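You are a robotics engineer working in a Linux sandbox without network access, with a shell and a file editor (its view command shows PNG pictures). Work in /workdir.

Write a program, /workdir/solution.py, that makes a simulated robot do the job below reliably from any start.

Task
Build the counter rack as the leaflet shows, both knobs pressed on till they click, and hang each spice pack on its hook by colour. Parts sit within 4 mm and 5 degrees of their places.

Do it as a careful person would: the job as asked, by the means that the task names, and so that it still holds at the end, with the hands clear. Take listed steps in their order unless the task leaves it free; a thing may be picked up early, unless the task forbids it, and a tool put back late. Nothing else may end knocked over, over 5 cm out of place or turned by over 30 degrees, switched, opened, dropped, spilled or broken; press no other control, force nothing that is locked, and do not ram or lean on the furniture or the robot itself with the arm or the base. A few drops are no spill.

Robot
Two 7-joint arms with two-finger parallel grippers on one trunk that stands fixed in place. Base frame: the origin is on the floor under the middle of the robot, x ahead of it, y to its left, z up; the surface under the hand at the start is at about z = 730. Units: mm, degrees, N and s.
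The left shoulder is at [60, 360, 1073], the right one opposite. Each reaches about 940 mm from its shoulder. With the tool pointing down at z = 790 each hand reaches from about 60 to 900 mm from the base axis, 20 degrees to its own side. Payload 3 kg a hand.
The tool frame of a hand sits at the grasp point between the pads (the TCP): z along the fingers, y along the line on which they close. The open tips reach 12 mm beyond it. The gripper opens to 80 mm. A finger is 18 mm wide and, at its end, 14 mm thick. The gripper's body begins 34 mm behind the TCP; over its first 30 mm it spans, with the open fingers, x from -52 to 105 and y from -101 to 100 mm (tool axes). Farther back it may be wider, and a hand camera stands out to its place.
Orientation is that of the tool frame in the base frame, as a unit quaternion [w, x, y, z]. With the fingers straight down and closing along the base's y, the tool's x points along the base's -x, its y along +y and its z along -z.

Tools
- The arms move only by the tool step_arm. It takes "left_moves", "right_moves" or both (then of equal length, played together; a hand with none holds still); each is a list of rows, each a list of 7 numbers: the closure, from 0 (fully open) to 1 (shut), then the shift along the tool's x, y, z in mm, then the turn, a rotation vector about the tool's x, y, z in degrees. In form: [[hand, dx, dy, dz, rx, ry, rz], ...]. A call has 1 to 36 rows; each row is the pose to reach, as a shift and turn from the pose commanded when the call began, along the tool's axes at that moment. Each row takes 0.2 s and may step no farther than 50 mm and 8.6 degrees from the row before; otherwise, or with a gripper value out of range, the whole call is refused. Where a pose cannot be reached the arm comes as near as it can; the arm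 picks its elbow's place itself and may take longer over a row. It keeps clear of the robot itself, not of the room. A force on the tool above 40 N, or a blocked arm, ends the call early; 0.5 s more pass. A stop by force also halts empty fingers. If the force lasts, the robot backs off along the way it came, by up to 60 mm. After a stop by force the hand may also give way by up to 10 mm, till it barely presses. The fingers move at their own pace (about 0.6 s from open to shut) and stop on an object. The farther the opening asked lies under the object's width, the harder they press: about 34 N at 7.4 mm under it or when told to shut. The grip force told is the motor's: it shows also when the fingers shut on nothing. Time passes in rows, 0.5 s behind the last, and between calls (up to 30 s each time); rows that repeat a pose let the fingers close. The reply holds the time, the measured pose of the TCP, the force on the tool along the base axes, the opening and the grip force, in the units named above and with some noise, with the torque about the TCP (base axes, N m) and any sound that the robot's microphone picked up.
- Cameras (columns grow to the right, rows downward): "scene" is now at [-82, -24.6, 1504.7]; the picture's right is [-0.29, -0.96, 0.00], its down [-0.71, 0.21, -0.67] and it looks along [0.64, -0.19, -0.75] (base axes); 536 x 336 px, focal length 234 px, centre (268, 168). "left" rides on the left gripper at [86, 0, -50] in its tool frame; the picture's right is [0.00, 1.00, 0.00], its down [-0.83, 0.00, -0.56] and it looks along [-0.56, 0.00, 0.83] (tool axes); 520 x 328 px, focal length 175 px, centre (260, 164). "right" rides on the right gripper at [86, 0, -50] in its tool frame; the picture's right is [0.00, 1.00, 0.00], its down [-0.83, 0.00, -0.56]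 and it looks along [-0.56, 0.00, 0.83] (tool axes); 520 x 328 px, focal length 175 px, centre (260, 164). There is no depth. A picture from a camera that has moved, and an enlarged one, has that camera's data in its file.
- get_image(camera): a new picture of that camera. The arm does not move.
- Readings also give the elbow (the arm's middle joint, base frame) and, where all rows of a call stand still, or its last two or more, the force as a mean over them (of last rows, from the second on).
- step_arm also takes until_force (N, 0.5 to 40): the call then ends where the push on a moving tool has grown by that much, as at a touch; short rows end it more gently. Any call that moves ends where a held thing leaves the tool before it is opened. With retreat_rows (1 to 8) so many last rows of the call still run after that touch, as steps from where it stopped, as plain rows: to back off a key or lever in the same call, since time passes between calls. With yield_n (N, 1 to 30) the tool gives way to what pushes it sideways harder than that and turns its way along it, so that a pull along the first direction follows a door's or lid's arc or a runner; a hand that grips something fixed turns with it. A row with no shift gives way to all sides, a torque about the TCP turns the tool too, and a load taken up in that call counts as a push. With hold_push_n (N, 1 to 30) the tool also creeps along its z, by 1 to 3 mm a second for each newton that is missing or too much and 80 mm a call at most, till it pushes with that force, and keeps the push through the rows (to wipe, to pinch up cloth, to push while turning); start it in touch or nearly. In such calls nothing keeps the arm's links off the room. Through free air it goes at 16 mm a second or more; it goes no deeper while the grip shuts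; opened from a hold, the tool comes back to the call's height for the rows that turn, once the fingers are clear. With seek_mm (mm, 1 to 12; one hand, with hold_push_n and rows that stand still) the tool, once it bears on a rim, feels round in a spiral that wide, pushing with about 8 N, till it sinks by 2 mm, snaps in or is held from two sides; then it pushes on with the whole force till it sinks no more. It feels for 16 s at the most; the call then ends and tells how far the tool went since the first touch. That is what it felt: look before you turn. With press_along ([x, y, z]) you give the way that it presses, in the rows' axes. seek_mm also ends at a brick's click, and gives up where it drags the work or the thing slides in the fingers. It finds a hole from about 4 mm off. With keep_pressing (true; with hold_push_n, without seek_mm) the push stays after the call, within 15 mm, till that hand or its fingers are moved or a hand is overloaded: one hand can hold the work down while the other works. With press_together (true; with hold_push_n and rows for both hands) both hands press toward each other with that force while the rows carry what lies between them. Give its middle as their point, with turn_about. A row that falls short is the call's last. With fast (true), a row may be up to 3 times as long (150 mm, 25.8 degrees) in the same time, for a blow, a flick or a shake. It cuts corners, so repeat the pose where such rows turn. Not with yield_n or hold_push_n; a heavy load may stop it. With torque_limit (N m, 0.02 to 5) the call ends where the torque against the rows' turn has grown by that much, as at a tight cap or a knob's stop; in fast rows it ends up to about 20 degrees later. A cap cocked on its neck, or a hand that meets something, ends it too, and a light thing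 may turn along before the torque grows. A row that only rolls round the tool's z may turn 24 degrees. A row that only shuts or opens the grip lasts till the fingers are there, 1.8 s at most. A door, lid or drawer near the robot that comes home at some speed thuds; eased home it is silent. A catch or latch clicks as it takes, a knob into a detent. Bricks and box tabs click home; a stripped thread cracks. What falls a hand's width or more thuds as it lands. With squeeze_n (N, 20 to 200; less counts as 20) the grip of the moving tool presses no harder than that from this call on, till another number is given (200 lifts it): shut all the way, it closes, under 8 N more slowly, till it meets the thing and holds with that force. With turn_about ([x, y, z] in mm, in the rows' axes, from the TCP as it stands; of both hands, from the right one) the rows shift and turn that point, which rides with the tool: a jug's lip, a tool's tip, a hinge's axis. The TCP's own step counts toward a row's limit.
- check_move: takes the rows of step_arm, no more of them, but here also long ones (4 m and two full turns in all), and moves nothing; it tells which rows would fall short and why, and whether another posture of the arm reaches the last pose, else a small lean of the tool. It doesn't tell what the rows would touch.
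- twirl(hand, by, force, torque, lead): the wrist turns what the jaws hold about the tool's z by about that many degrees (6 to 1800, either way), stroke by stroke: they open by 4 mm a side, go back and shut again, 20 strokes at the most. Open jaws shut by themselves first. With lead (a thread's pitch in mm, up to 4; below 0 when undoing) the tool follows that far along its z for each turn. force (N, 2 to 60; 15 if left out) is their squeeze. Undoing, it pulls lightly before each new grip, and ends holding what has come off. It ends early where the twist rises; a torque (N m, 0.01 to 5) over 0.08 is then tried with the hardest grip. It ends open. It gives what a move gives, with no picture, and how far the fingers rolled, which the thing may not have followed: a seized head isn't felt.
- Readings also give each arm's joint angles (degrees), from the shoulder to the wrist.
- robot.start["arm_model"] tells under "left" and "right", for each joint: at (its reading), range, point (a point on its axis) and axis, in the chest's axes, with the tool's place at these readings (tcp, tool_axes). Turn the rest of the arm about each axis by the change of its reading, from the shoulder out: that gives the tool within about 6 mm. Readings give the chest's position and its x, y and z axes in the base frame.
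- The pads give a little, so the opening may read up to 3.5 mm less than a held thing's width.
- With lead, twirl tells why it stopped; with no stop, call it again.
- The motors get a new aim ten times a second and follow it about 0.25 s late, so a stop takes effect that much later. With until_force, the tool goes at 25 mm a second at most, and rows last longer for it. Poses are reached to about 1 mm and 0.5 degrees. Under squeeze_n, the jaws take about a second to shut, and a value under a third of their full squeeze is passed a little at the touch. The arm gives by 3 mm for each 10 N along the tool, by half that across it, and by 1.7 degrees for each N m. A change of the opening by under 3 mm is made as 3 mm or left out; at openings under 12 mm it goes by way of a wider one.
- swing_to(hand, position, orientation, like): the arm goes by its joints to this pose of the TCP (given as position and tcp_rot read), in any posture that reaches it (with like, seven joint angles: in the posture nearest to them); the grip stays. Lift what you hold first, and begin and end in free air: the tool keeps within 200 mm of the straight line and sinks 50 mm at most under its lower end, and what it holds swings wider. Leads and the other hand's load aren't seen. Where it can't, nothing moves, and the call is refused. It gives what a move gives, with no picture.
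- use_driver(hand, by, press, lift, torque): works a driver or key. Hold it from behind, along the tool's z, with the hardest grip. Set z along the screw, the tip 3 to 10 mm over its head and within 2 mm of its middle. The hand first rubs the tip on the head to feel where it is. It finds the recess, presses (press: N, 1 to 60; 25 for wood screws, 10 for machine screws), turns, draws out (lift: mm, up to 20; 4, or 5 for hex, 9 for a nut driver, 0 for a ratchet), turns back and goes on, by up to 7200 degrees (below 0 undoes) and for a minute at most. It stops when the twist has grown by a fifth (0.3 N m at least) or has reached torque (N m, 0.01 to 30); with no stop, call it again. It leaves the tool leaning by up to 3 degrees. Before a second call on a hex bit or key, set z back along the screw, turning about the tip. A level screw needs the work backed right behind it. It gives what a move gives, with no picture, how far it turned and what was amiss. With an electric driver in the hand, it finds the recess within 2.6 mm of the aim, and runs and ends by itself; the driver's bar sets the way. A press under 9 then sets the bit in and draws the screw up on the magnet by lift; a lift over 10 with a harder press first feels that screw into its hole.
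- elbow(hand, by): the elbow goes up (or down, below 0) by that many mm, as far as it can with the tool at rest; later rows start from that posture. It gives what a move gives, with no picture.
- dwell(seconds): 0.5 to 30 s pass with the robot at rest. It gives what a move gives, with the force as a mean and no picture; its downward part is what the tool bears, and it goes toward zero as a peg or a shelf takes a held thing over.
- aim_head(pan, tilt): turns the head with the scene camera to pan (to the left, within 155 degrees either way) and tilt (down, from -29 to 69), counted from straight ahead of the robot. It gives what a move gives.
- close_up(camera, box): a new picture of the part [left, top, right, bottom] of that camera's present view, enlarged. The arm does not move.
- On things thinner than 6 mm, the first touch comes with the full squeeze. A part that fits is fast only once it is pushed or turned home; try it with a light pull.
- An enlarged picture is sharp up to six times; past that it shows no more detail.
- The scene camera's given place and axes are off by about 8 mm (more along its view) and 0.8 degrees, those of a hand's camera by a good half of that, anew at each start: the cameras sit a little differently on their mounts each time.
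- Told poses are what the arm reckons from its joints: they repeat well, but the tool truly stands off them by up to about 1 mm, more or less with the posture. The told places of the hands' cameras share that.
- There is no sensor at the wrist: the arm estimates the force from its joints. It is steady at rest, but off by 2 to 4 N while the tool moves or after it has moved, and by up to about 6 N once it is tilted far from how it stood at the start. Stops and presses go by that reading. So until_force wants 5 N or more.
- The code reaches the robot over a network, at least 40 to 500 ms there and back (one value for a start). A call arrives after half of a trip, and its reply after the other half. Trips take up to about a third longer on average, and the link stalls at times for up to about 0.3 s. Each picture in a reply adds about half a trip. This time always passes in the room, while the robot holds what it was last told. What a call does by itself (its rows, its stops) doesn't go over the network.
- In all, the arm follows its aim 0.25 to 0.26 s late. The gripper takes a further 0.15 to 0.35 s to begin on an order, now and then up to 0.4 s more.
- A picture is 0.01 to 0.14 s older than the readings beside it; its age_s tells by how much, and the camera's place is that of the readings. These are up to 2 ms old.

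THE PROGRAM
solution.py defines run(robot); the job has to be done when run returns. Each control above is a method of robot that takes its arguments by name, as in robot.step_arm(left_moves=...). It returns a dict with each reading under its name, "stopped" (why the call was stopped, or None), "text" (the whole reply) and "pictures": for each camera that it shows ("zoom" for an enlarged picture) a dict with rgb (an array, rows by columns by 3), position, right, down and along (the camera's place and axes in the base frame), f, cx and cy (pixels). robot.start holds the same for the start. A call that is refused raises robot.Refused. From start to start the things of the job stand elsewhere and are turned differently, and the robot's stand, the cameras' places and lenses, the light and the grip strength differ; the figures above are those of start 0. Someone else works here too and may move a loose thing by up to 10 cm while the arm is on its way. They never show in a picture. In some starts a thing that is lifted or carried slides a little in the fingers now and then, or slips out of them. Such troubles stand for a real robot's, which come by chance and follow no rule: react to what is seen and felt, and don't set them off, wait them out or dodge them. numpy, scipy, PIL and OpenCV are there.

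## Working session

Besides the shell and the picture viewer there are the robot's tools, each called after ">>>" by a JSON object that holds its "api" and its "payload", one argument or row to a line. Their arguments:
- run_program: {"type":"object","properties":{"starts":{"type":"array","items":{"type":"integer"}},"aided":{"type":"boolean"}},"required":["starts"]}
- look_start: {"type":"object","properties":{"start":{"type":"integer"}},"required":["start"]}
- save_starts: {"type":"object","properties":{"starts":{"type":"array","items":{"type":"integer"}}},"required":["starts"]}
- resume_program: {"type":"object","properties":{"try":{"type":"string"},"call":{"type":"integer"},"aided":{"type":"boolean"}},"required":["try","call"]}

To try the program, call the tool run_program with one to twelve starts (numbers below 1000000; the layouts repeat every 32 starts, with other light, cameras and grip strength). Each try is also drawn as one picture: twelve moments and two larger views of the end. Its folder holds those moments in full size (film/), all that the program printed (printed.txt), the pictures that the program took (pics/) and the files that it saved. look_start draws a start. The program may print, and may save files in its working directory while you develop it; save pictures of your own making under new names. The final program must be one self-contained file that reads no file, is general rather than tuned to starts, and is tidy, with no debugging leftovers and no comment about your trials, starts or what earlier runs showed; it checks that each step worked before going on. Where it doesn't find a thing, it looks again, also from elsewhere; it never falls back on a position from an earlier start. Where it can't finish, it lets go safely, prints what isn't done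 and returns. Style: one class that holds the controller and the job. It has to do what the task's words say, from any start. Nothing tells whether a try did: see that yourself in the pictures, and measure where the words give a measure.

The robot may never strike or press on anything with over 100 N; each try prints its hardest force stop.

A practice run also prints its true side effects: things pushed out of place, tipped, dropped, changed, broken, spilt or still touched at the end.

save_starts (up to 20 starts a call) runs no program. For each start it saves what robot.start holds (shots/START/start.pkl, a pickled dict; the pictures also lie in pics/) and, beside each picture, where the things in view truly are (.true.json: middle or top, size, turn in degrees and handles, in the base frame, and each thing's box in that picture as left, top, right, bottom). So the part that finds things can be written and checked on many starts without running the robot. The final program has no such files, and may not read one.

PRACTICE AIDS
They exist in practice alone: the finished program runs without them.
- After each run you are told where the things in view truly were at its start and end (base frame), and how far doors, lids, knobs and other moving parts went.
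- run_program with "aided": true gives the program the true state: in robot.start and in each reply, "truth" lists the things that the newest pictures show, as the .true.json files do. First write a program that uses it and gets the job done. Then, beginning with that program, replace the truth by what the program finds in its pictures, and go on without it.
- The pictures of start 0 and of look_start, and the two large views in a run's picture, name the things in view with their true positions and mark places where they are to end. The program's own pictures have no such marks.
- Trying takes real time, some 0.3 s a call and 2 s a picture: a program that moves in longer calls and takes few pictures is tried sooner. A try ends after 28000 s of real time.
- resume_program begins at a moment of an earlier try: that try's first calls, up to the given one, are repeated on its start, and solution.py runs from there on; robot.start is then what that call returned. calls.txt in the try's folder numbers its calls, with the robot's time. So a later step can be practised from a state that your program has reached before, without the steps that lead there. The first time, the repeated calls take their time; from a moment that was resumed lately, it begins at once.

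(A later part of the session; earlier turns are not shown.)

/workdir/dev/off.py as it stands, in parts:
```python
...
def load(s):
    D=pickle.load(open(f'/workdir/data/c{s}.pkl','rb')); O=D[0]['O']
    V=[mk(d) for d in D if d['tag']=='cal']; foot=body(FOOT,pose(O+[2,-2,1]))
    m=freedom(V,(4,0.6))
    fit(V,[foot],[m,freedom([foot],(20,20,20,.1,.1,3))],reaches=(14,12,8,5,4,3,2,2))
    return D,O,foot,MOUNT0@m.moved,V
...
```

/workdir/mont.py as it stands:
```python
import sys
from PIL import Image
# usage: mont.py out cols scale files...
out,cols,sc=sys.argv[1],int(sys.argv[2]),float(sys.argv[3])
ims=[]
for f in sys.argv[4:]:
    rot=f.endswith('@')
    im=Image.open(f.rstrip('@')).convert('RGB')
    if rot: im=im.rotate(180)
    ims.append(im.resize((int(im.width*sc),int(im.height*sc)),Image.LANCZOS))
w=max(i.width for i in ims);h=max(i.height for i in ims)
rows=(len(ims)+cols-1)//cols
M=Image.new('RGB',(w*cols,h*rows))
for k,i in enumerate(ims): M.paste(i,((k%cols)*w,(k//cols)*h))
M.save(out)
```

```bash
cd /workdir; ls runs/014_start0/film; ls shots | head -30 | tr '\n' ' '; python - <<'E'
import json,glob
for f in glob.glob('/workdir/shots/0/pics/*scene*true.json'):
    J=json.load(open(f))
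    for t in (J if isinstance(J,list) else J.get('things',J)):
        s=str(t)
        if any(k in s for k in ('pepper','foot','sign')): print(s[:400])
E
python -c "
from PIL import Image
i=Image.open('/workdir/runs/014_start0/film.png'); i.crop((0,600,1280,1000)).save('/tmp/a.png')"; grep -A200 "== hook 1" runs/014_start0/log.txt | cut -c1-170 | awk '/hook 2/{s=1} /green pack/{s=0} /yellow pack/{s=1} /blue pack/{s=0} /== sign/{s=1} !s'
```

```text
00_0s.png
01_25s.png
02_56s.png
03_96s.png
04_126s.png
05_164s.png
06_223s.png
07_282s.png
08_354s.png
09_490s.png
10_610s.png
11_746s.png
0 1 10 11 12 13 14 15 16 17 18 19 2 3 4 5 6 7 8 9 {'name': 'rack post', 'centre': [620.0, -65.0, 833.0], 'size': [14.0, 14.0, 187.0], 'yaw': -90.0, 'tilt': 0, 'foot_top_z': [740.0, 927.0], 'box': [227, 135, 234, 165]}
{'name': 'rack post', 'centre': [620.0, -495.0, 833.0], 'size': [14.0, 14.0, 187.0], 'yaw': -90.0, 'tilt': 0, 'foot_top_z': [740.0, 927.0], 'box': [321, 117, 330, 146]}
{'name': 'hook rail', 'centre': [396.0, -280.0, 765.0], 'size': [312.0, 29.0, 34.0], 'yaw': -90.0, 'tilt': 0, 'foot_top_z': [748.0, 782.0], 'box': [257, 182, 334, 208]}
{'name': 'display hook', 'centre': [531.0, -55.0, 756.0], 'size': [16.0, 62.0, 29.0], 'yaw': -90.0, 'tilt': 0, 'foot_top_z': [742.0, 771.0]}
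{'name': 'pepper pack', 'centre': [460.0, -520.0, 802.0], 'size': [56.0, 10.0, 125.0], 'yaw': -90.0, 'tilt': 0, 'foot_top_z': [740.0, 865.0], 'box': [339, 150, 356, 169]}
{'name': 'display hook', 'centre': [445.0, 26.0, 745.0], 'size': [16.0, 62.0, 29.0], 'yaw': 13.0, 'tilt': 22, 'foot_top_z': [720.0, 770.0], 'box': [210, 201, 225, 208]}
{'name': 'turmeric pack', 'centre': [550.0, -520.0, 802.0], 'size': [56.0, 10.0, 125.0], 'yaw': -90.0, 'tilt': 0, 'foot_top_z': [740.0, 865.0], 'box': [329, 136, 345, 155]}
{'name': 'display hook', 'centre': [556.0, 0.0, 753.0], 'size': [16.0, 62.0, 29.0], 'yaw': -36.0, 'tilt': 5, 'foot_top_z': [736.0, 770.0], 'box': [212, 174, 227, 181]}
{'name': 'chilli pack', 'centre': [460.0, -608.0, 802.0], 'size': [56.0, 10.0, 125.0], 'yaw': -90.0, 'tilt': 0, 'foot_top_z': [740.0, 865.0], 'box': [357, 146, 376, 165]}
{'name': 'display hook', 'centre': [506.0, 136.0, 745.0], 'size': [16.0, 62.0, 29.0], 'yaw': -115.0, 'tilt': 22, 'foot_top_z': [720.0, 770.0], 'box': [184, 189, 192, 205]}
{'name': 'cinnamon pack', 'centre': [550.0, -608.0, 802.0], 'size': [56.0, 10.0, 125.0], 'yaw': -90.0, 'tilt': 0, 'foot_top_z': [740.0, 865.0], 'box': [347, 133, 363, 151]}
{'name': 'card sign', 'centre': [655.0, -280.0, 767.0], 'size': [200.0, 2.0, 55.0], 'yaw': -90.0, 'tilt': 0, 'foot_top_z': [740.0, 795.0], 'box': [256, 140, 298, 157]}
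{'name': 'post knob', 'centre': [393.0, -25.0, 750.0], 'size': [20.0, 20.0, 19.0], 'yaw': 77.0, 'tilt': 0, 'foot_top_z': [740.0, 759.0], 'box': [230, 208, 236, 215]}
{'name': 'post knob', 'centre': [331.0, -415.0, 750.0], 'size': [20.0, 20.0, 19.0], 'yaw': -167.0, 'tilt': 0, 'foot_top_z': [740.0, 759.0], 'box': [332, 197, 338, 204]}
{'name': 'rack foot', 'centre': [548.0, -280.0, 763.0], 'size': [320.0, 105.0, 46.0], 'yaw': -90.0, 'tilt': 0, 'foot_top_z': [740.0, 786.0], 'box': [246, 149, 323, 186]}
 630 c213 ===== hook 1
 641 c218   search hook 0.62 [ 7.8 225.1 15.2][-0.6 -1.3 3.2]
 641 c218 locate d037 hook
 642 c218 plan hook 1 116 0.7s right w 14 [  7.4 231.7  36.4] y89 l[-27.  -1.] 32 31 -> [ 22.6 104.1 200.5] y90 l[-30.   0.] 32 45
 650 c221   measure d038 0.84 [] 2 free [ 0.2  0.1 -0.2 -2.3  0.9  0.6] base 
 659 c227   grip 13.1 [0.9, 1.5, 2.4] [ 39.  42.  -1. 102. -26.  58. -33.]
 671 c229   measure d039 0.91 [92, 78] 1 hand [-0.7  0.6 -0.2  0.6  1.1  0.2] base [ 0.1  0.3 -0.9  0.   0.1  0.1]
 679 c234   measure d040 0.82 [81, 77] 1 hand [-1.3  0.   0.3 -0.1  3.5 -0.3] base [-0.   0.3 -0.6  0.  -0.   0.2]
 687 c239   measure d041 0.90 [90, 89] 1 hand [-0.2 -0.   0.1 -0.1  0.4 -0.1] base [-0.2  0.3 -0.8  0.   0.   0.1]
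 699 c244     step_arm  stopped in row 19 (right hand): the force on the tool changed by as mu  [-0.8, 1.5, 0.8] [ 23.2 102.1 200.4] y90 l[-25.   1.]
 699 c244   press True False from [ 0.1 -0.3 17.5] to [ 0.2 -0.4 -0.4] [-0.8, 1.5, 0.8]
 705 c248   measure d042 0.83 [] 2 free [-0.4  0.  -0.  -0.3 -0.2  0.3] base [-0.   0.3 -1.   0.  -0.   0.2]
 705 c248   offset 0.14 [-0.4 -0.4 -0.2 -0.6 -0.   0.3]
 918 c339 ===== green pack
 929 c344   search pepper 0.63 [ -84.2 -238.8  0.1][ 0.2 -1.6 0.3]
 929 c344 locate d058 pepper
 929 c344 plan green pack 64 0.3s right w 2.4 [ -87.5 -258.5  122.4] y90 l[ 0. -2.] 20.4 9 -> [ -5.7  77.  193. ] y90 l[ 0. -0.] 20.4 54
 936 c347   measure d059 0.74 [] 2 free [-1.5 -2.1  0.1 -0.7  0.8 -0.4] base 
 942 c350   grip 1.9 [-1.3, -0.7, 0.4] [  10.    6.  -33.  150.    7.   25. -119.]
 959 c354   measure d060 0.75 [75, 62] 2 hand [-2.   0.5 -0.9  0.1 -1.   0.1] base [ 0.2  1.  -0.3  0.  -0.5  0.2]
 969 c360   measure d061 0.75 [75, 62] 2 hand [ 0.3 -0.1  1.7 -0.3  0.8 -0.3] base [ 0.   0.8 -0.3 -0.4 -0.7  0.1]
 977 c362   thread True [ 0.2 -0.3 -0.1] [-0.5, -0.1, 0.3]
 983 c366   measure d062 0.73 [] 2 free [-1.   0.9 -2.5  0.5 -0.9 -0.2] base [-1.7  1.9 -1.  -0.7 -2.4 -1.2]
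 983 c366   offset 0.43 [ 0.9 -0.6 -1.3  0.4 -0.8 -0.4]
1140 c421 ===== blue pack
1152 c426   search cinnamon 0.70 [  3.5 -325.6  -0.7][ 0.1 -0.6 0.9]
1152 c426 locate d073 cinnamon
1152 c426 plan blue pack 66 0.3s right w 2.4 [   2.3 -346.6  121.5] y90 l[ 1. -1.] 20.4 8 -> [  -4.6 -114.6  192.3] y90 l[ 0. -0.] 20.4 58
1159 c429   measure d074 0.75 [] 2 free [-0.4 -2.2  0.1 -0.5  0.6 -0.8] base 
1165 c432   grip 1.9 [0.8, 0.2, -1.4] [ -20.   20.   -8.  126.    6.   34. -122.]
1183 c436   measure d075 0.78 [79, 65] 2 hand [-2.7  0.3 -0.5 -0.1  0.3 -0.3] base [-1.7  1.9 -0.9 -0.9 -2.3  0.1]
1189 c439   measure d076 0.72 [72, 65] 2 hand [ 0.3  0.1  0.2 -0.1  0.   0.1] base [-1.6  1.2 -0.8 -1.2 -2.2  0.1]
1196 c440   thread True [-0.5  0.7  0.1] [-0.1, -0.5, 0.1]
1202 c444   measure d077 0.74 [] 2 free [-0.4  0.9 -2.1  0.7 -1.1  0.3] base [-3.1  2.1 -1.6 -0.7 -2.8 -1.9]
1202 c444   offset 0.23 [ 0.4  0.4 -0.6  0.5 -1.   0.2]
```

View /tmp/a.png

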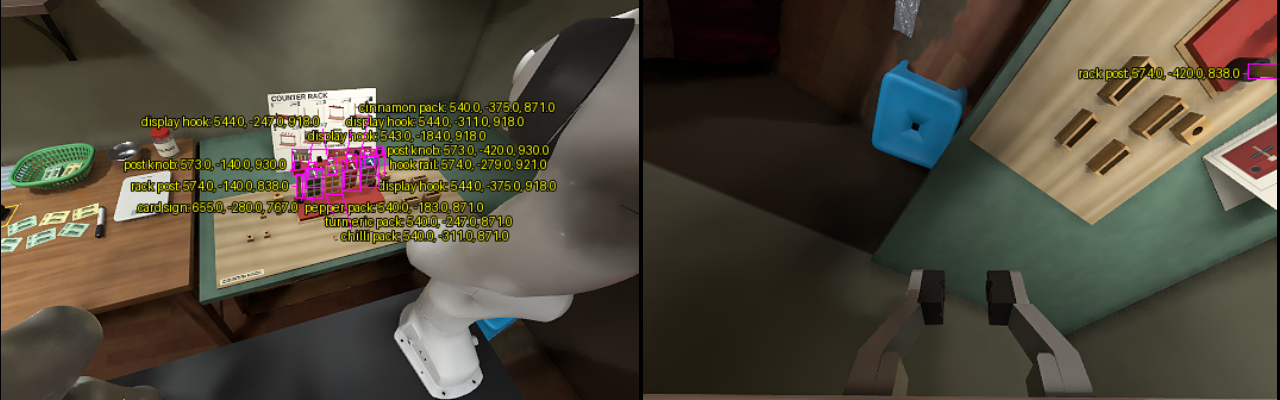

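```bash
cd /workdir; python - <<'E'
import json,glob
for s in range(20):
    T={}
    for f in glob.glob(f'/workdir/shots/{s}/pics/*true.json'):
        J=json.load(open(f))
        for t in (J if isinstance(J,list) else J['things']): T[t['name']]=t
    if 'counter rack leaflet' in T and 'rack foot' in T:
        l=T['counter rack leaflet']; f=T['rack foot']['centre']; print(s,f[:2],[a-b for a,b in zip(l['centre'],f[:2]+[740])],l['size'],l['yaw'],l['tilt'])
E
grep -B3 -m2 "fell short" runs/014_start{5,7,8}/log.txt | cut -c10-200; grep -B9 -A8 -m1 "press False" runs/014_start{6,7}/log.txt | cut -c25-200
```

```text
7 [498.0, -280.0] [286.0, -5.0, 123.0] [420.0, 193.0, 265.0] -85.0 0
15 [447.0, -230.0] [264.0, -27.0, 123.0] [420.0, 193.0, 265.0] -89.0 0
start5/log.txt-1595 c504     elbow 36.861420099269935   [-0.5, 0.6, 0.4] [ -68.1 -129.6  281.2] y81 l[-8.  1.]
start5/log.txt-1604 c507 survey d086 [-45.   0.  20.] missing ['pepper']
start5/log.txt-1617 c512     elbow 115.02791903775096   [0.1, 1.7, -0.1] [ 76.1 307.8 280.6] y-173 l[ 1. -8.]
start5/log.txt:1618 c513 TROUBLE RuntimeError('the arm fell short')

start5/log.txt-1673 c534     elbow 34.5352164221581   [-0.7, -1.1, 1.8] [-121.5   74.8  281.8] y107 l[-8. -2.]
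start5/log.txt-1682 c537 survey d090 [-160.  200.   20.] missing ['pepper']
start5/log.txt-1689 c540     elbow 88.00257321119534   [-1.9, -0.8, 0.2] [110.2 291.7 282.4] y-138 l[ 5. -6.]
start5/log.txt:1690 c541 TROUBLE RuntimeError('the arm fell short')

start7/log.txt- 414 c146 locate d023 knob
start7/log.txt- 425 c146 plan left knob 150 10.9s left w 20 [-211.4 -147.2   15.8] y-82 l[-15.  -2.] 38 24 -> [ 27.6 142.5 198.4] y-93 l[-15.   1.] 38 30
start7/log.txt- 468 c157     elbow 92.27702018242667   [-0.7, 0.8, 1.4] [-198.3  -20.4  295. ] y10 l[-3.  3.]
start7/log.txt: 471 c159 TROUBLE RuntimeError('the arm fell short')

start8/log.txt- 996 c300     step_arm  stopped in row 9 (right hand): the force on the tool changed by as muc  [-1.3, -0.7, 2.4] [-151.1  231.3   35.1] y90 l[36.  0.]
start8/log.txt-1002 c302 ===== hook 3
start8/log.txt-1006 c305     elbow 58.82757257299272   [-1.0, -1.1, 0.1] [-152.8  168.3  147.3] y93 l[18. -1.]
start8/log.txt:1008 c306 TROUBLE RuntimeError('the arm fell short')
start8/log.txt-1010 c307 ===== hook 3
start8/log.txt-1014 c310     elbow 43.21439181833148   [-1.1, -1.1, 1.1] [-157.9  161.1  161.3] y92 l[17. -3.]
start8/log.txt:1015 c311 TROUBLE RuntimeError('the arm fell short')
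 771 c253 locate d043 hook
 771 c253 plan hook 2 62 0.6s right w 16 [-37.3 277.9  27.4] y16 l[ 2. -4.] 34 12 -> [ 19.7  32.  194.3] y0 l[-0. -0.] 34 41
 784 c257   measure d044 0.82 [] 2 free [-3.1 -0.4 -0.1 -0.7 -0.5  0.1] base 
 789 c260   grip 15.1 [-1.3, 1.1, 2.4] [ 39.  43.  -6. 105.   4.  29.  16.]
 803 c264   measure d045 0.89 [89, 89] 2 hand [-1.3 -0.   1.   0.   1.9 -0.1] base [-4.  -0.  -0.   0.2  0.2  0.2]
 815 c270   measure d046 0.76 [74, 74] 2 hand [ 1.   0.1 -0.9  0.   1.4 -0.2] base [-0.4 -0.4 -0.4  0.   0.  -0. ]
 825 c276   measure d047 0.77 [77, 75] 2 hand [-1.6 -0.1  1.1 -0.2 -1.   0.1] base [-1.2  0.5  0.1  0.   0.  -0. ]
 834 c282   measure d048 0.72 [72, 74] 2 hand [ 1.4  0.1 -0.9  0.   0.4 -0.1] base [-1.2  0.2  0.3  0.   0.  -0. ]
 847 c287     step_arm  stopped in row 8 (right hand): the force on the tool changed by as muc  [-2.8, 1.6, 2.4] [ 18.9  32.4 207.5] y-0 l[-0. -3.]
 847 c287   press False False from [ 0.1  0.  17.6] to [ 0.9  0.3 12.6] [-2.8, 1.6, 2.4]
 853 c290   measure d049 0.79 [73, 67] 2 hand [ 0.6 -0.1 -0.6 -0.1  1.1  0.2] base [-0.6  0.1  0.7  0.  -0.  -0. ]
 866 c295     step_arm  stopped in row 6 (right hand): the force on the tool changed by as muc  [-1.7, 0.6, 0.7] [ 19.7  32.1 209.1] y-0 l[-0. -4.]
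 866 c295   press False False from [-0.2 -0.2 16.8] to [ 0.5  0.1 14.3] [-1.7, 0.6, 0.7]
 872 c298   measure d050 0.80 [80, 77] 2 hand [-2.1 -0.1  3.1 -0.1 -0.6  0.4] base [-1.2  0.7  0.8  0.  -0.1 -0. ]
 879 c304   measure d051 0.74 [76, 67] 2 hand [-0.1  0.1  0.1 -0.  -0.  -0.2] base [-0.7  0.6 -0.2 -0.   0.  -0. ]
 936 c309     step_arm    [-4.4, 5.0, 7.1] [ 20.8  32.9 208.7] y-1 l[-0. -4.]
 940 c310     step_arm  stopped in row 5 (right hand): the force on the tool changed by as muc  [-3.0, 2.2, 1.1] [ 20.8  32.4 209.1] y-0 l[ 0. -3.]
 940 c310   press False True from [ 1.1  0.  16.9] to [ 4.  -0.2 12.2] [-3.0, 2.2, 1.1]

 722 c236   search knob 0.87 [-211.4 -150.2  -0.2][38.1 0.3 0. ]
 722 c236 locate d038 knob
 739 c236 plan right knob 133 16.8s right w 20 [-208.1 -147.9   16.3] y34 l[-17.  25.] 38 77 -> [  26.7 -136.1  197.8] y102 l[-29.  -6.] 38 51
 765 c240   measure d039 0.63 [] 2 free [ 0.8  1.3 -0.   0.5 -0.5  1.7] base 
 771 c244   grip 18.9 [0.6, 0.0, 0.3] [-10.  14.  -1. 164. -44.  31.  -4.]
 784 c247   measure d040 0.88 [81, 88] 1 hand [-15.1  -0.7   7.6   1.  -15.5   1.1] base [ 0.2  0.9 -0.5 -0.3  0.6 -0.1]
 790 c250   measure d041 0.94 [91, 84] 1 hand [-1.9 -0.   3.3 -0.1 -7.3  0.3] base [-0.5  0.9 -0.3  0.   0.  -0. ]
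 797 c255   measure d042 0.86 [86, 86] 1 hand [ 0.5  0.  -3.5 -0.6  8.3  0.4] base [-0.3  0.9 -0.4 -0.   0.  -0. ]
 800 c257   measure d043 0.90 [87, 90] 1 hand [-0.7  0.2  0.5  1.   0.2  0.4] base [-0.3  0.9 -0.6 -0.  -0.1 -0.1]
 812 c260   press False False from [-0.4 -0.5 13.9] to [ 0.3  1.7 -6.7] [-0.5, -1.2, 14.8]
 818 c262   measure d044 0.88 [65, 67] 1 hand [ 0.3  0.  -0.2 -0.1  0.  -0. ] base [-0.6  0.8 -0.3 -0.  -0.  -0. ]
 821 c264   measure d045 0.81 [51, 80] 1 hand [ 0.7  0.1  0.3  0.2 -1.6  0.2] base [-0.3  0.9 -0.9 -0.  -0.   0.1]
 836 c267   press False False from [-0.1  0.7 14.1] to [ 1.7  1.2 -5.9] [0.4, -1.5, 16.9]
 841 c269   measure d046 0.76 [66, 76] 1 hand [-1.1  0.3  1.   1.1 -2.   0.2] base [-0.7  1.4 -0.4  0.   0.   0. ]
 844 c271   measure d047 0.91 [71, 85] 1 hand [ 0.6 -0.   1.4  0.1 -4.9 -0.2] base [-0.3  0.7 -0.1  0.   0.   0. ]
 847 c274   measure d048 0.81 [79, 81] 1 hand [ 0.2  0.1 -1.8 -0.   4.9 -0. ] base [-0.6  1.1 -0.2 -0.   0.  -0. ]
 850 c276   measure d049 0.89 [84, 90] 1 hand [ 0.5  0.   1.5  0.5 -5.8  0.1] base [-0.5 -2.5 -0.5 -0.2 -0.2  0. ]
 907 c279     step_arm    [-0.1, -0.2, 10.2] [  30.3 -141.5  197.1] y104 l[-53.  -8.]
```

```bash
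cd /workdir/runs; python /workdir/mont.py /tmp/a.png 2 0.8 014_start6/d04[5-9]_measure.jpg 014_start6/d05[0-2]_measure.jpg;  python /workdir/mont.py /tmp/b.png 4 0.75 014_start7/d04[0-7]_measure.jpg
```

```text
(no output)
```

View /tmp/a.png

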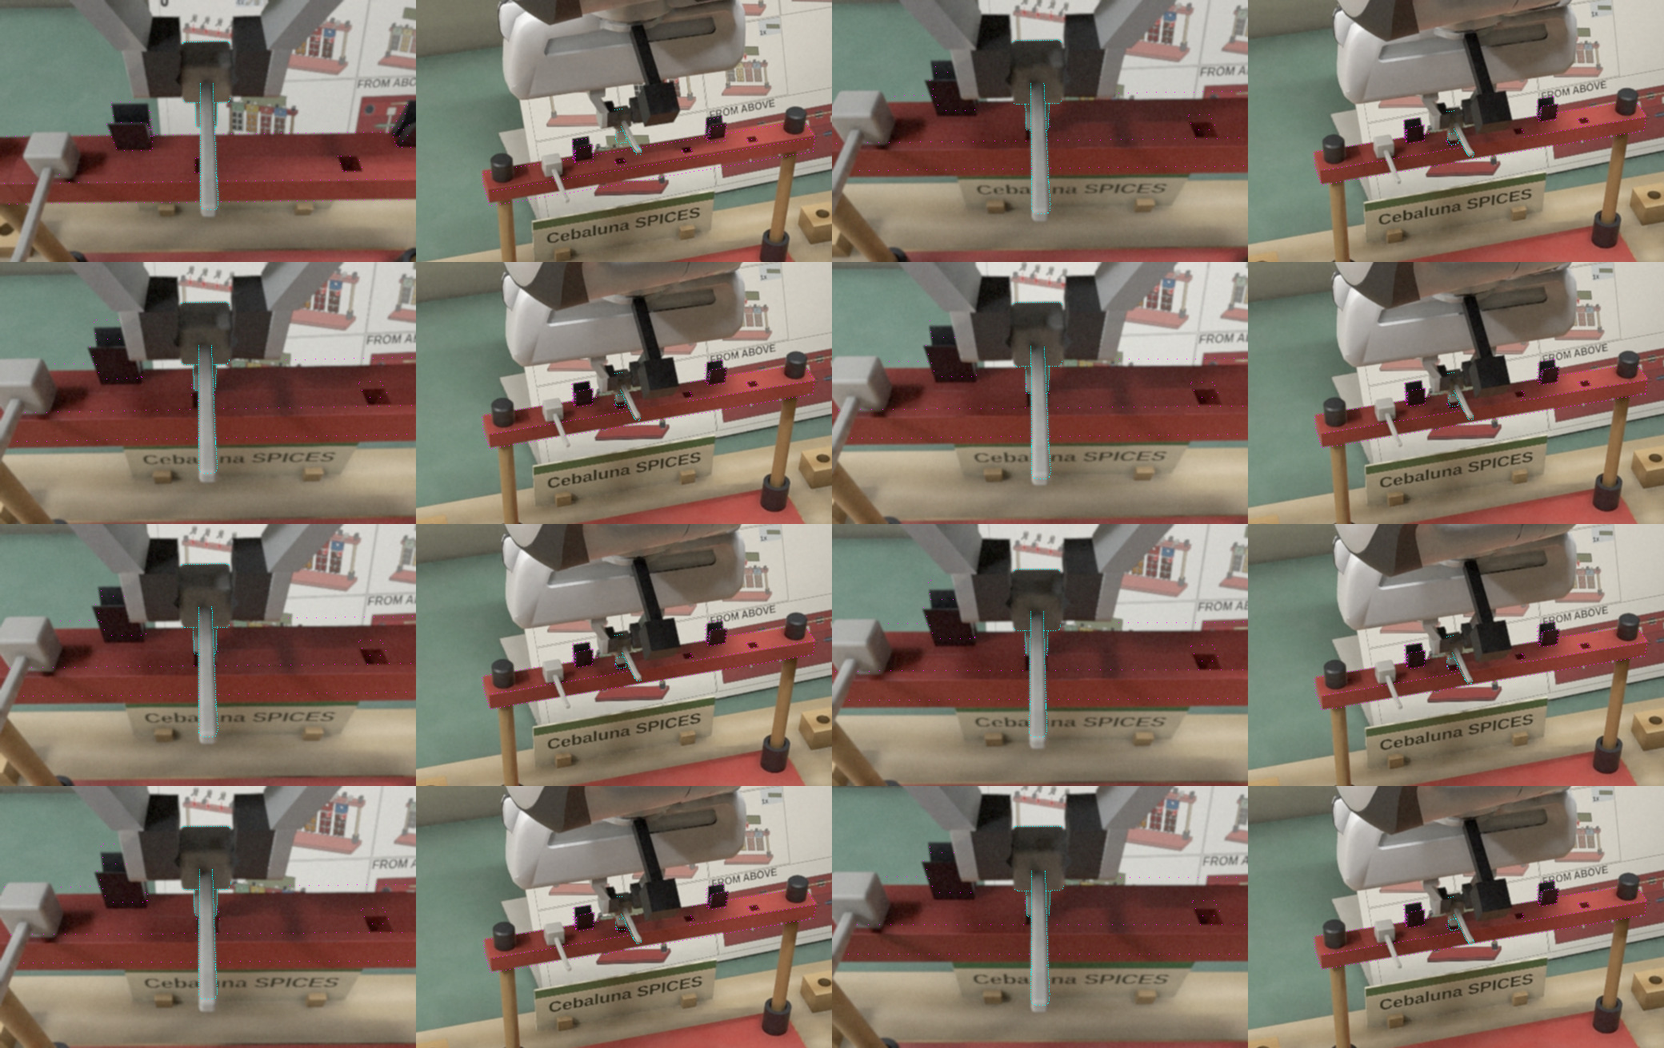

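View /tmp/b.png

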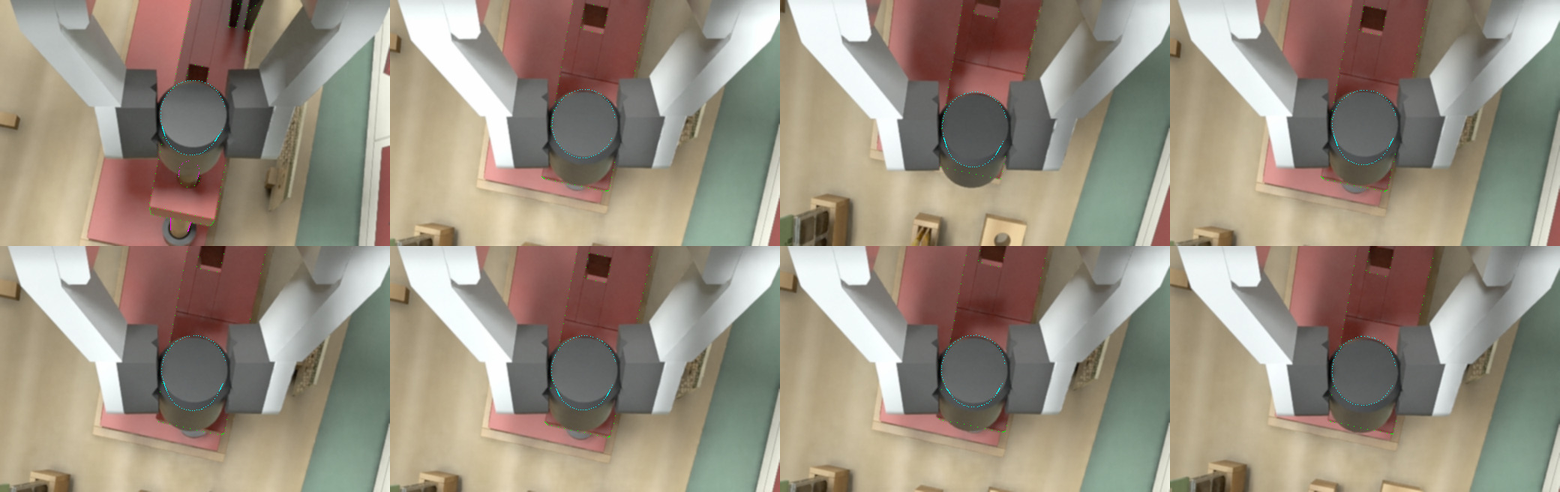

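```bash
cd /workdir/runs; grep -h "plan hook" 014_start*/log.txt | awk '{print $6,$8,$10}' | tr '\n' ';'; echo; grep -h "plan hook" 014_start*/log.txt | sed 's/.*->.*\] y/y/' | tr '\n' ';'; echo; grep -m1 -A16 "== green" 014_start5/log.txt | cut -c6-190; grep -m1 -A16 "== blue" 014_start7/log.txt | cut -c6-190
```

```text
116 right 14;76 right 14;84 right 14;69 right 14;82 right 14;63 right 14;63 right 14;72 right 14;132 right 14;71 right 16;68 right 16;119 right 14;119 right 14;62 right 16;67 right 16;83 right 14;69 right 16;77 right 14;73 right 16;117 right 14;64 right 14;77 right 14;82 right 16;70 right 16;inf  ;70 right 16;inf  ;
y90 l[-30.   0.] 32 45;y90 l[ 0. -0.] 32 12;y-90 l[ 0. -0.] 32 16;y90 l[ 0. -0.] 32 13;y-90 l[15.  0.] 32 27;y90 l[0. 0.] 32 12;y90 l[0. 0.] 32 12;y90 l[0. 0.] 32 13;y-90 l[30.  0.] 32 54;y-0 l[-0. -0.] 34 41;y-0 l[-0. -0.] 34 40;y90 l[30.  0.] 32 48;y90 l[-30.   0.] 32 45;y0 l[-0. -0.] 34 41;y0 l[-0. -0.] 34 41;y90 l[ 0. -0.] 32 12;y-180 l[-0. -0.] 34 43;y-90 l[ 0. -0.] 32 18;y-180 l[-0. -0.] 34 43;y90 l[-30.   0.] 32 45;y90 l[ 0. -0.] 32 12;y-90 l[ 0. -0.] 32 16;y-180 l[ 0. -0.] 26 50;y0 l[ 0. -0.] 34 42; 819 c248 plan hook 2 inf 0.5s;y-180 l[ 0. -0.] 34 44; 960 c292 plan hook 3 inf 0.5s;
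c359 ===== green pack
c364   search pepper 0.64 [ -88. -238.7  -0.1][-180.   0.1  -0.6]
c364 locate d060 pepper
c364 plan green pack 53 0.4s right w 2.4 [ -88.1 -221.   122.6] y90 l[ 1. -0.] 20.4 9 -> [ -5.2 115.  193.8] y90 l[0. 0.] 20.4 43
c367   measure d061 0.74 [] 2 free [-0.  -3.4  0.   0.4  0.1  0.2] base 
c372   grip 2.0 [-1.2, 0.1, 0.5] [  -8.   10.  -10.  142.    6.   29. -113.]
c375   measure d062 0.89 [89, 87] 1 hand [-0.5 -0.2  8.1 -0.8 -7.6 -0.5] base [-0.6  0.7  0.1  0.  -1.1  0.7]
c380   measure d063 0.63 [63, 59] 2 hand [ 0.3  0.1  4.1  0.1  0.8 -0.1] base [-0.5  0.8 -0.6  0.3 -0.9  0.7]
c383   measure d064 0.60 [59, 50] 2 hand [ 1.3  0.  -2.6  0.1 -1.1  0. ] base [-0.7  0.7 -0.4  0.2 -0.9  0.7]
c386   measure d065 0.61 [59, 52] 2 hand [-1.7 -0.1 -0.2 -0.1 -0.  -0. ] base [-0.9  1.  -0.6  0.3 -0.7  0.6]
c391   thread True [-0.1  0.6  0.8] [-1.9, -0.4, 1.5]
c395   measure d066 0.24 [] 2 free [ 2.9 -1.9 -0.5  0.6 -2.8  0.4] base [ 0.5  0.7 -0.2  0.1  0.2  1.7]
c395   offset inf [ 2.2 -0.1  0.   0.8 -3.1  0.5]
c400 locate d067 pepper
c400   lose pepper [ 0.4 96.7 71.4][ 0.5 -3.1 0.7]
c400 TROUBLE RuntimeError('its part is not where it was put')
c401 ===== green pack
c532 ===== blue pack
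c537   search cinnamon 0.70 [  5. -326.3  -1.3][ 0.3 -1.3 0.8]
c537 locate d095 cinnamon
c537 plan blue pack 60 0.3s right w 2.4 [   2.4 -347.   120.9] y90 l[ 1. -1.] 20.4 8 -> [  -4.4 -114.5  193.4] y90 l[ 0. -0.] 20.4 52
c540   measure d096 0.84 [] 2 free [-2.3 -0.5 -0.   0.1  2.3 -0.2] base 
c544   grip 1.8 [0.6, -0.4, -0.4] [   8.   20.  -38.  132.   22.   36. -137.]
c548   measure d097 0.78 [77, 52] 2 hand [-2.4  0.2 -1.2 -0.3  1.3 -0.3] base [-3.9  2.1 -1.5  0.3 -2.6  0.9]
c552   measure d098 0.81 [81, 65] 2 hand [-0.5 -0.   0.1  0.1 -0.1 -0. ] base [-3.7  2.7 -2.   0.5 -2.6  0.7]
c553   thread True [ 0.3 -0.3  0.5] [0.5, 0.3, -0.3]
c557   measure d099 0.70 [] 2 free [-4.7 -1.8  0.5 -1.7 -3.   0.2] base [-4.   1.8 -2.1 -0.4 -2.4 -2.5]
c557   offset 1.17 [-4.1 -1.1  1.9 -1.7 -3.   0.2]
c562   search cinnamon 0.54 [-12.4 -94.  67.6][-179.7  -0.1  -0.1]
c562 locate d100 cinnamon
c562 TROUBLE RuntimeError('its part does not sit right')
c563 ===== blue pack
c568   search cinnamon 0.55 [-11.6 -93.3 67.5][-180.   0.4  -0.4]
c568 locate d101 cinnamon
```

```bash
cd /workdir/runs; python /workdir/mont.py /tmp/a.png 2 0.85 014_start5/d06[2356]_measure.jpg 014_start7/d09[89]_measure.jpg 014_start0/d06[12]_measure.jpg
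```

```text
(no output)
```

View /tmp/a.png

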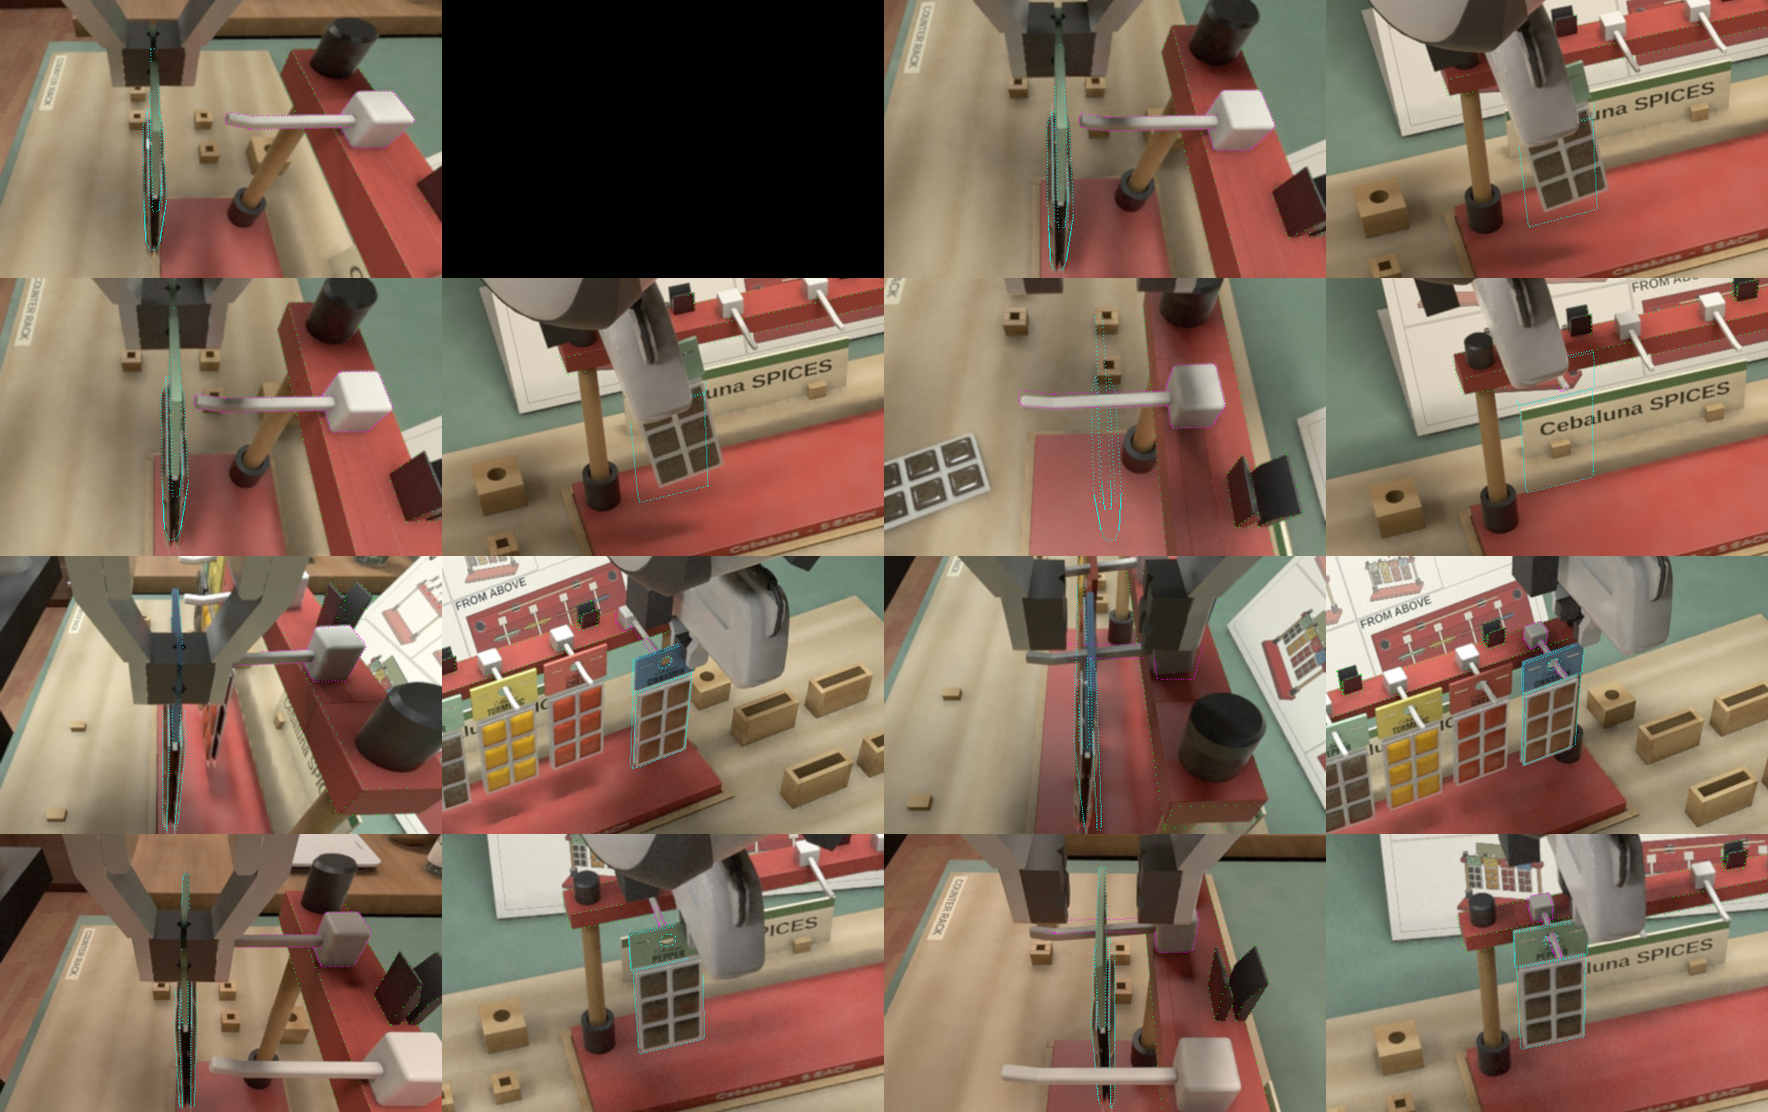

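```bash
cd /workdir; grep -B12 -m1 "fell short" runs/014_start8/log.txt | cut -c6-200; cat > solution.py <<'E'
def run(robot):
    r=robot.start
    print({k:v for k,v in r.items() if 'joint' in k or 'elbow' in k or 'position' in k}); print(r['text'][:300])
E
python - <<'E'
import pickle
d=pickle.load(open('/workdir/shots/0/start.pkl','rb'))
for h in ('right','left'): print(d['arm_model'][h]['range'])
print(d['arm_model']['right']['point'],d['arm_model']['right']['axis'])
E
```

```text
c287   offset 0.28 [ 0.4  0.6 -0.1  0.4 -1.1 -0.8]
c287 ===== hook 3
c292   search hook 0.63 [-171.7 247.9  6.8][ 52.3  0.3 -89.8]
c292 locate d047 hook
c292 plan hook 3 inf 0.5s
c292 plan None 131 3.6s right w 14 [-186.1  259.1   17.9] y142 l[-28. -35.] 32 43 -> [-151.   231.2   34. ] y90 l[36. -0.] 32 48
c294   measure d048 0.95 [] 1 free [ 0.3  0.6 -0.  -1.7 -1.  -0.2] base 
c297   grip 13.2 [-1.7, 1.0, 1.7] [ 43.  30.   8. 134. -78.  52. -22.]
c299     elbow 76.41514347729844   [-1.7, -0.8, 0.8] [-151.5  230.6   58.6] y90 l[36.  0.]
c300     step_arm  stopped in row 9 (right hand): the force on the tool changed by as muc  [-1.3, -0.7, 2.4] [-151.1  231.3   35.1] y90 l[36.  0.]
c302 ===== hook 3
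c305     elbow 58.82757257299272   [-1.0, -1.1, 0.1] [-152.8  168.3  147.3] y93 l[18. -1.]
c306 TROUBLE RuntimeError('the arm fell short')
[[-164.0, 164.0], [-99.0, 99.0], [-164.0, 164.0], [6.0, 174.0], [-164.0, 164.0], [-33.0, 179.0], [-209.0, 119.0]]
[[-164.0, 164.0], [-99.0, 99.0], [-164.0, 164.0], [6.0, 174.0], [-164.0, 164.0], [-33.0, 179.0], [-209.0, 119.0]]
[[60.0, -360.0, 0.0], [60.0, -360.0, 0.0], [-91.0, -365.6, 277.6], [-18.6, -362.2, 317.0], [363.5, -345.7, 227.7], [363.5, -345.7, 227.7], [451.3, -342.0, 120.5]] [[0.0, 0.0, 1.0], [-0.037, 0.9993, 0.0], [-0.4777, -0.0177, 0.8783], [-0.0441, 0.999, -0.0038], [0.9035, 0.0383, -0.4269], [-0.0424, 0.9991, -0.0002], [-0.0017, -0.0003, -1.0]]
```

>>> {"api": "resume_program", "payload": {
  "try": "014_start8",
  "call": 303
}}

```text
start 8: the program ran to its end; ended at 518 s after 0 calls; force stops 0; side effects: none; picture: runs/015_start8/film.png
truly, at the start (base frame, mm): rack post middle [670.0, -115.0, 833.0], turned -90.0 degrees; rack post middle [670.0, -545.0, 833.0], turned -90.0 degrees; hook rail middle [438.0, -261.0, 765.0], turned -83.0 degrees; display hook middle [567.0, -79.0, 748.0], turned -124.0 degrees; pepper pack middle [510.0, -570.0, 802.0], turned -90.0 degrees; display hook middle [435.0, -22.0, 745.0], turned -12.0 degrees; turmeric pack middle [600.0, -570.0, 802.0], turned -90.0 degrees; display hook middle [540.0, -18.0, 745.0], turned -91.0 degrees; chilli pack middle [510.0, -658.0, 802.0], turned -90.0 degrees; display hook middle [492.0, 80.0, 745.0], turned 162.0 degrees; cinnamon pack middle [600.0, -658.0, 802.0], turned -90.0 degrees; card sign middle [705.0, -330.0, 767.0], turned -90.0 degrees; post knob middle [379.0, -66.0, 750.0], turned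 171.0 degrees; post knob middle [397.0, -564.0, 750.0], turned -84.0 degrees; counter rack work board middle [555.0, -330.0, 753.0], turned -90.0 degrees; rack foot middle [598.0, -330.0, 763.0], turned -90.0 degrees
truly, at the end (base frame, mm): rack post middle [626.0, -190.0, 837.0], turned -15.0 degrees; rack post middle [625.0, -470.0, 837.0], turned 106.0 degrees; hook rail middle [626.0, -329.0, 921.0], turned -90.0 degrees; display hook middle [418.0, -97.0, 745.0], turned -86.0 degrees; pepper pack middle [510.0, -570.0, 802.0], turned -90.0 degrees; display hook middle [596.0, -233.0, 920.0], turned -91.0 degrees; turmeric pack middle [600.0, -570.0, 802.0], turned -90.0 degrees; display hook middle [540.0, -18.0, 745.0], turned -90.0 degrees; chilli pack middle [510.0, -658.0, 802.0], turned -90.0 degrees; display hook middle [596.0, -297.0, 920.0], turned -91.0 degrees; cinnamon pack middle [600.0, -658.0, 802.0], turned -90.0 degrees; card sign middle [705.0, -330.0, 767.0], turned -90.0 degrees; post knob middle [626.0, -190.0, 930.0], turned 163.0 degrees; counter rack work board middle [555.0, -330.0, 753.0], turned -90.0 degrees; rack foot middle [598.0, -330.0, 763.0], turned -90.0 degrees
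truly, parts that move: kitchen scale tare button slides from 0 (shut) to 2 (open) mm: -0 at the start, -0 to -0 on the way, -0 at the end
{'left_position': [291.0, 699.4, 1070.4], 'left_joint angles': [-53.8, -23.8, -1.9, 143.4, -0.8, 60.5, -0.3], 'left_elbow': [27.1, 320.1, 1395.1], 'right_position': [445.9, -112.9, 794.2], 'right_joint angles': [-7.5, 39.7, 15.7, 128.1, -110.1, -27.7, 27.7], 'right_elbow': [324.1, -372.1, 1265.0], 'chest position': [0.0, 0.0, 1073.1]}
6.00 times; it has an f, cx and cy of its own
```

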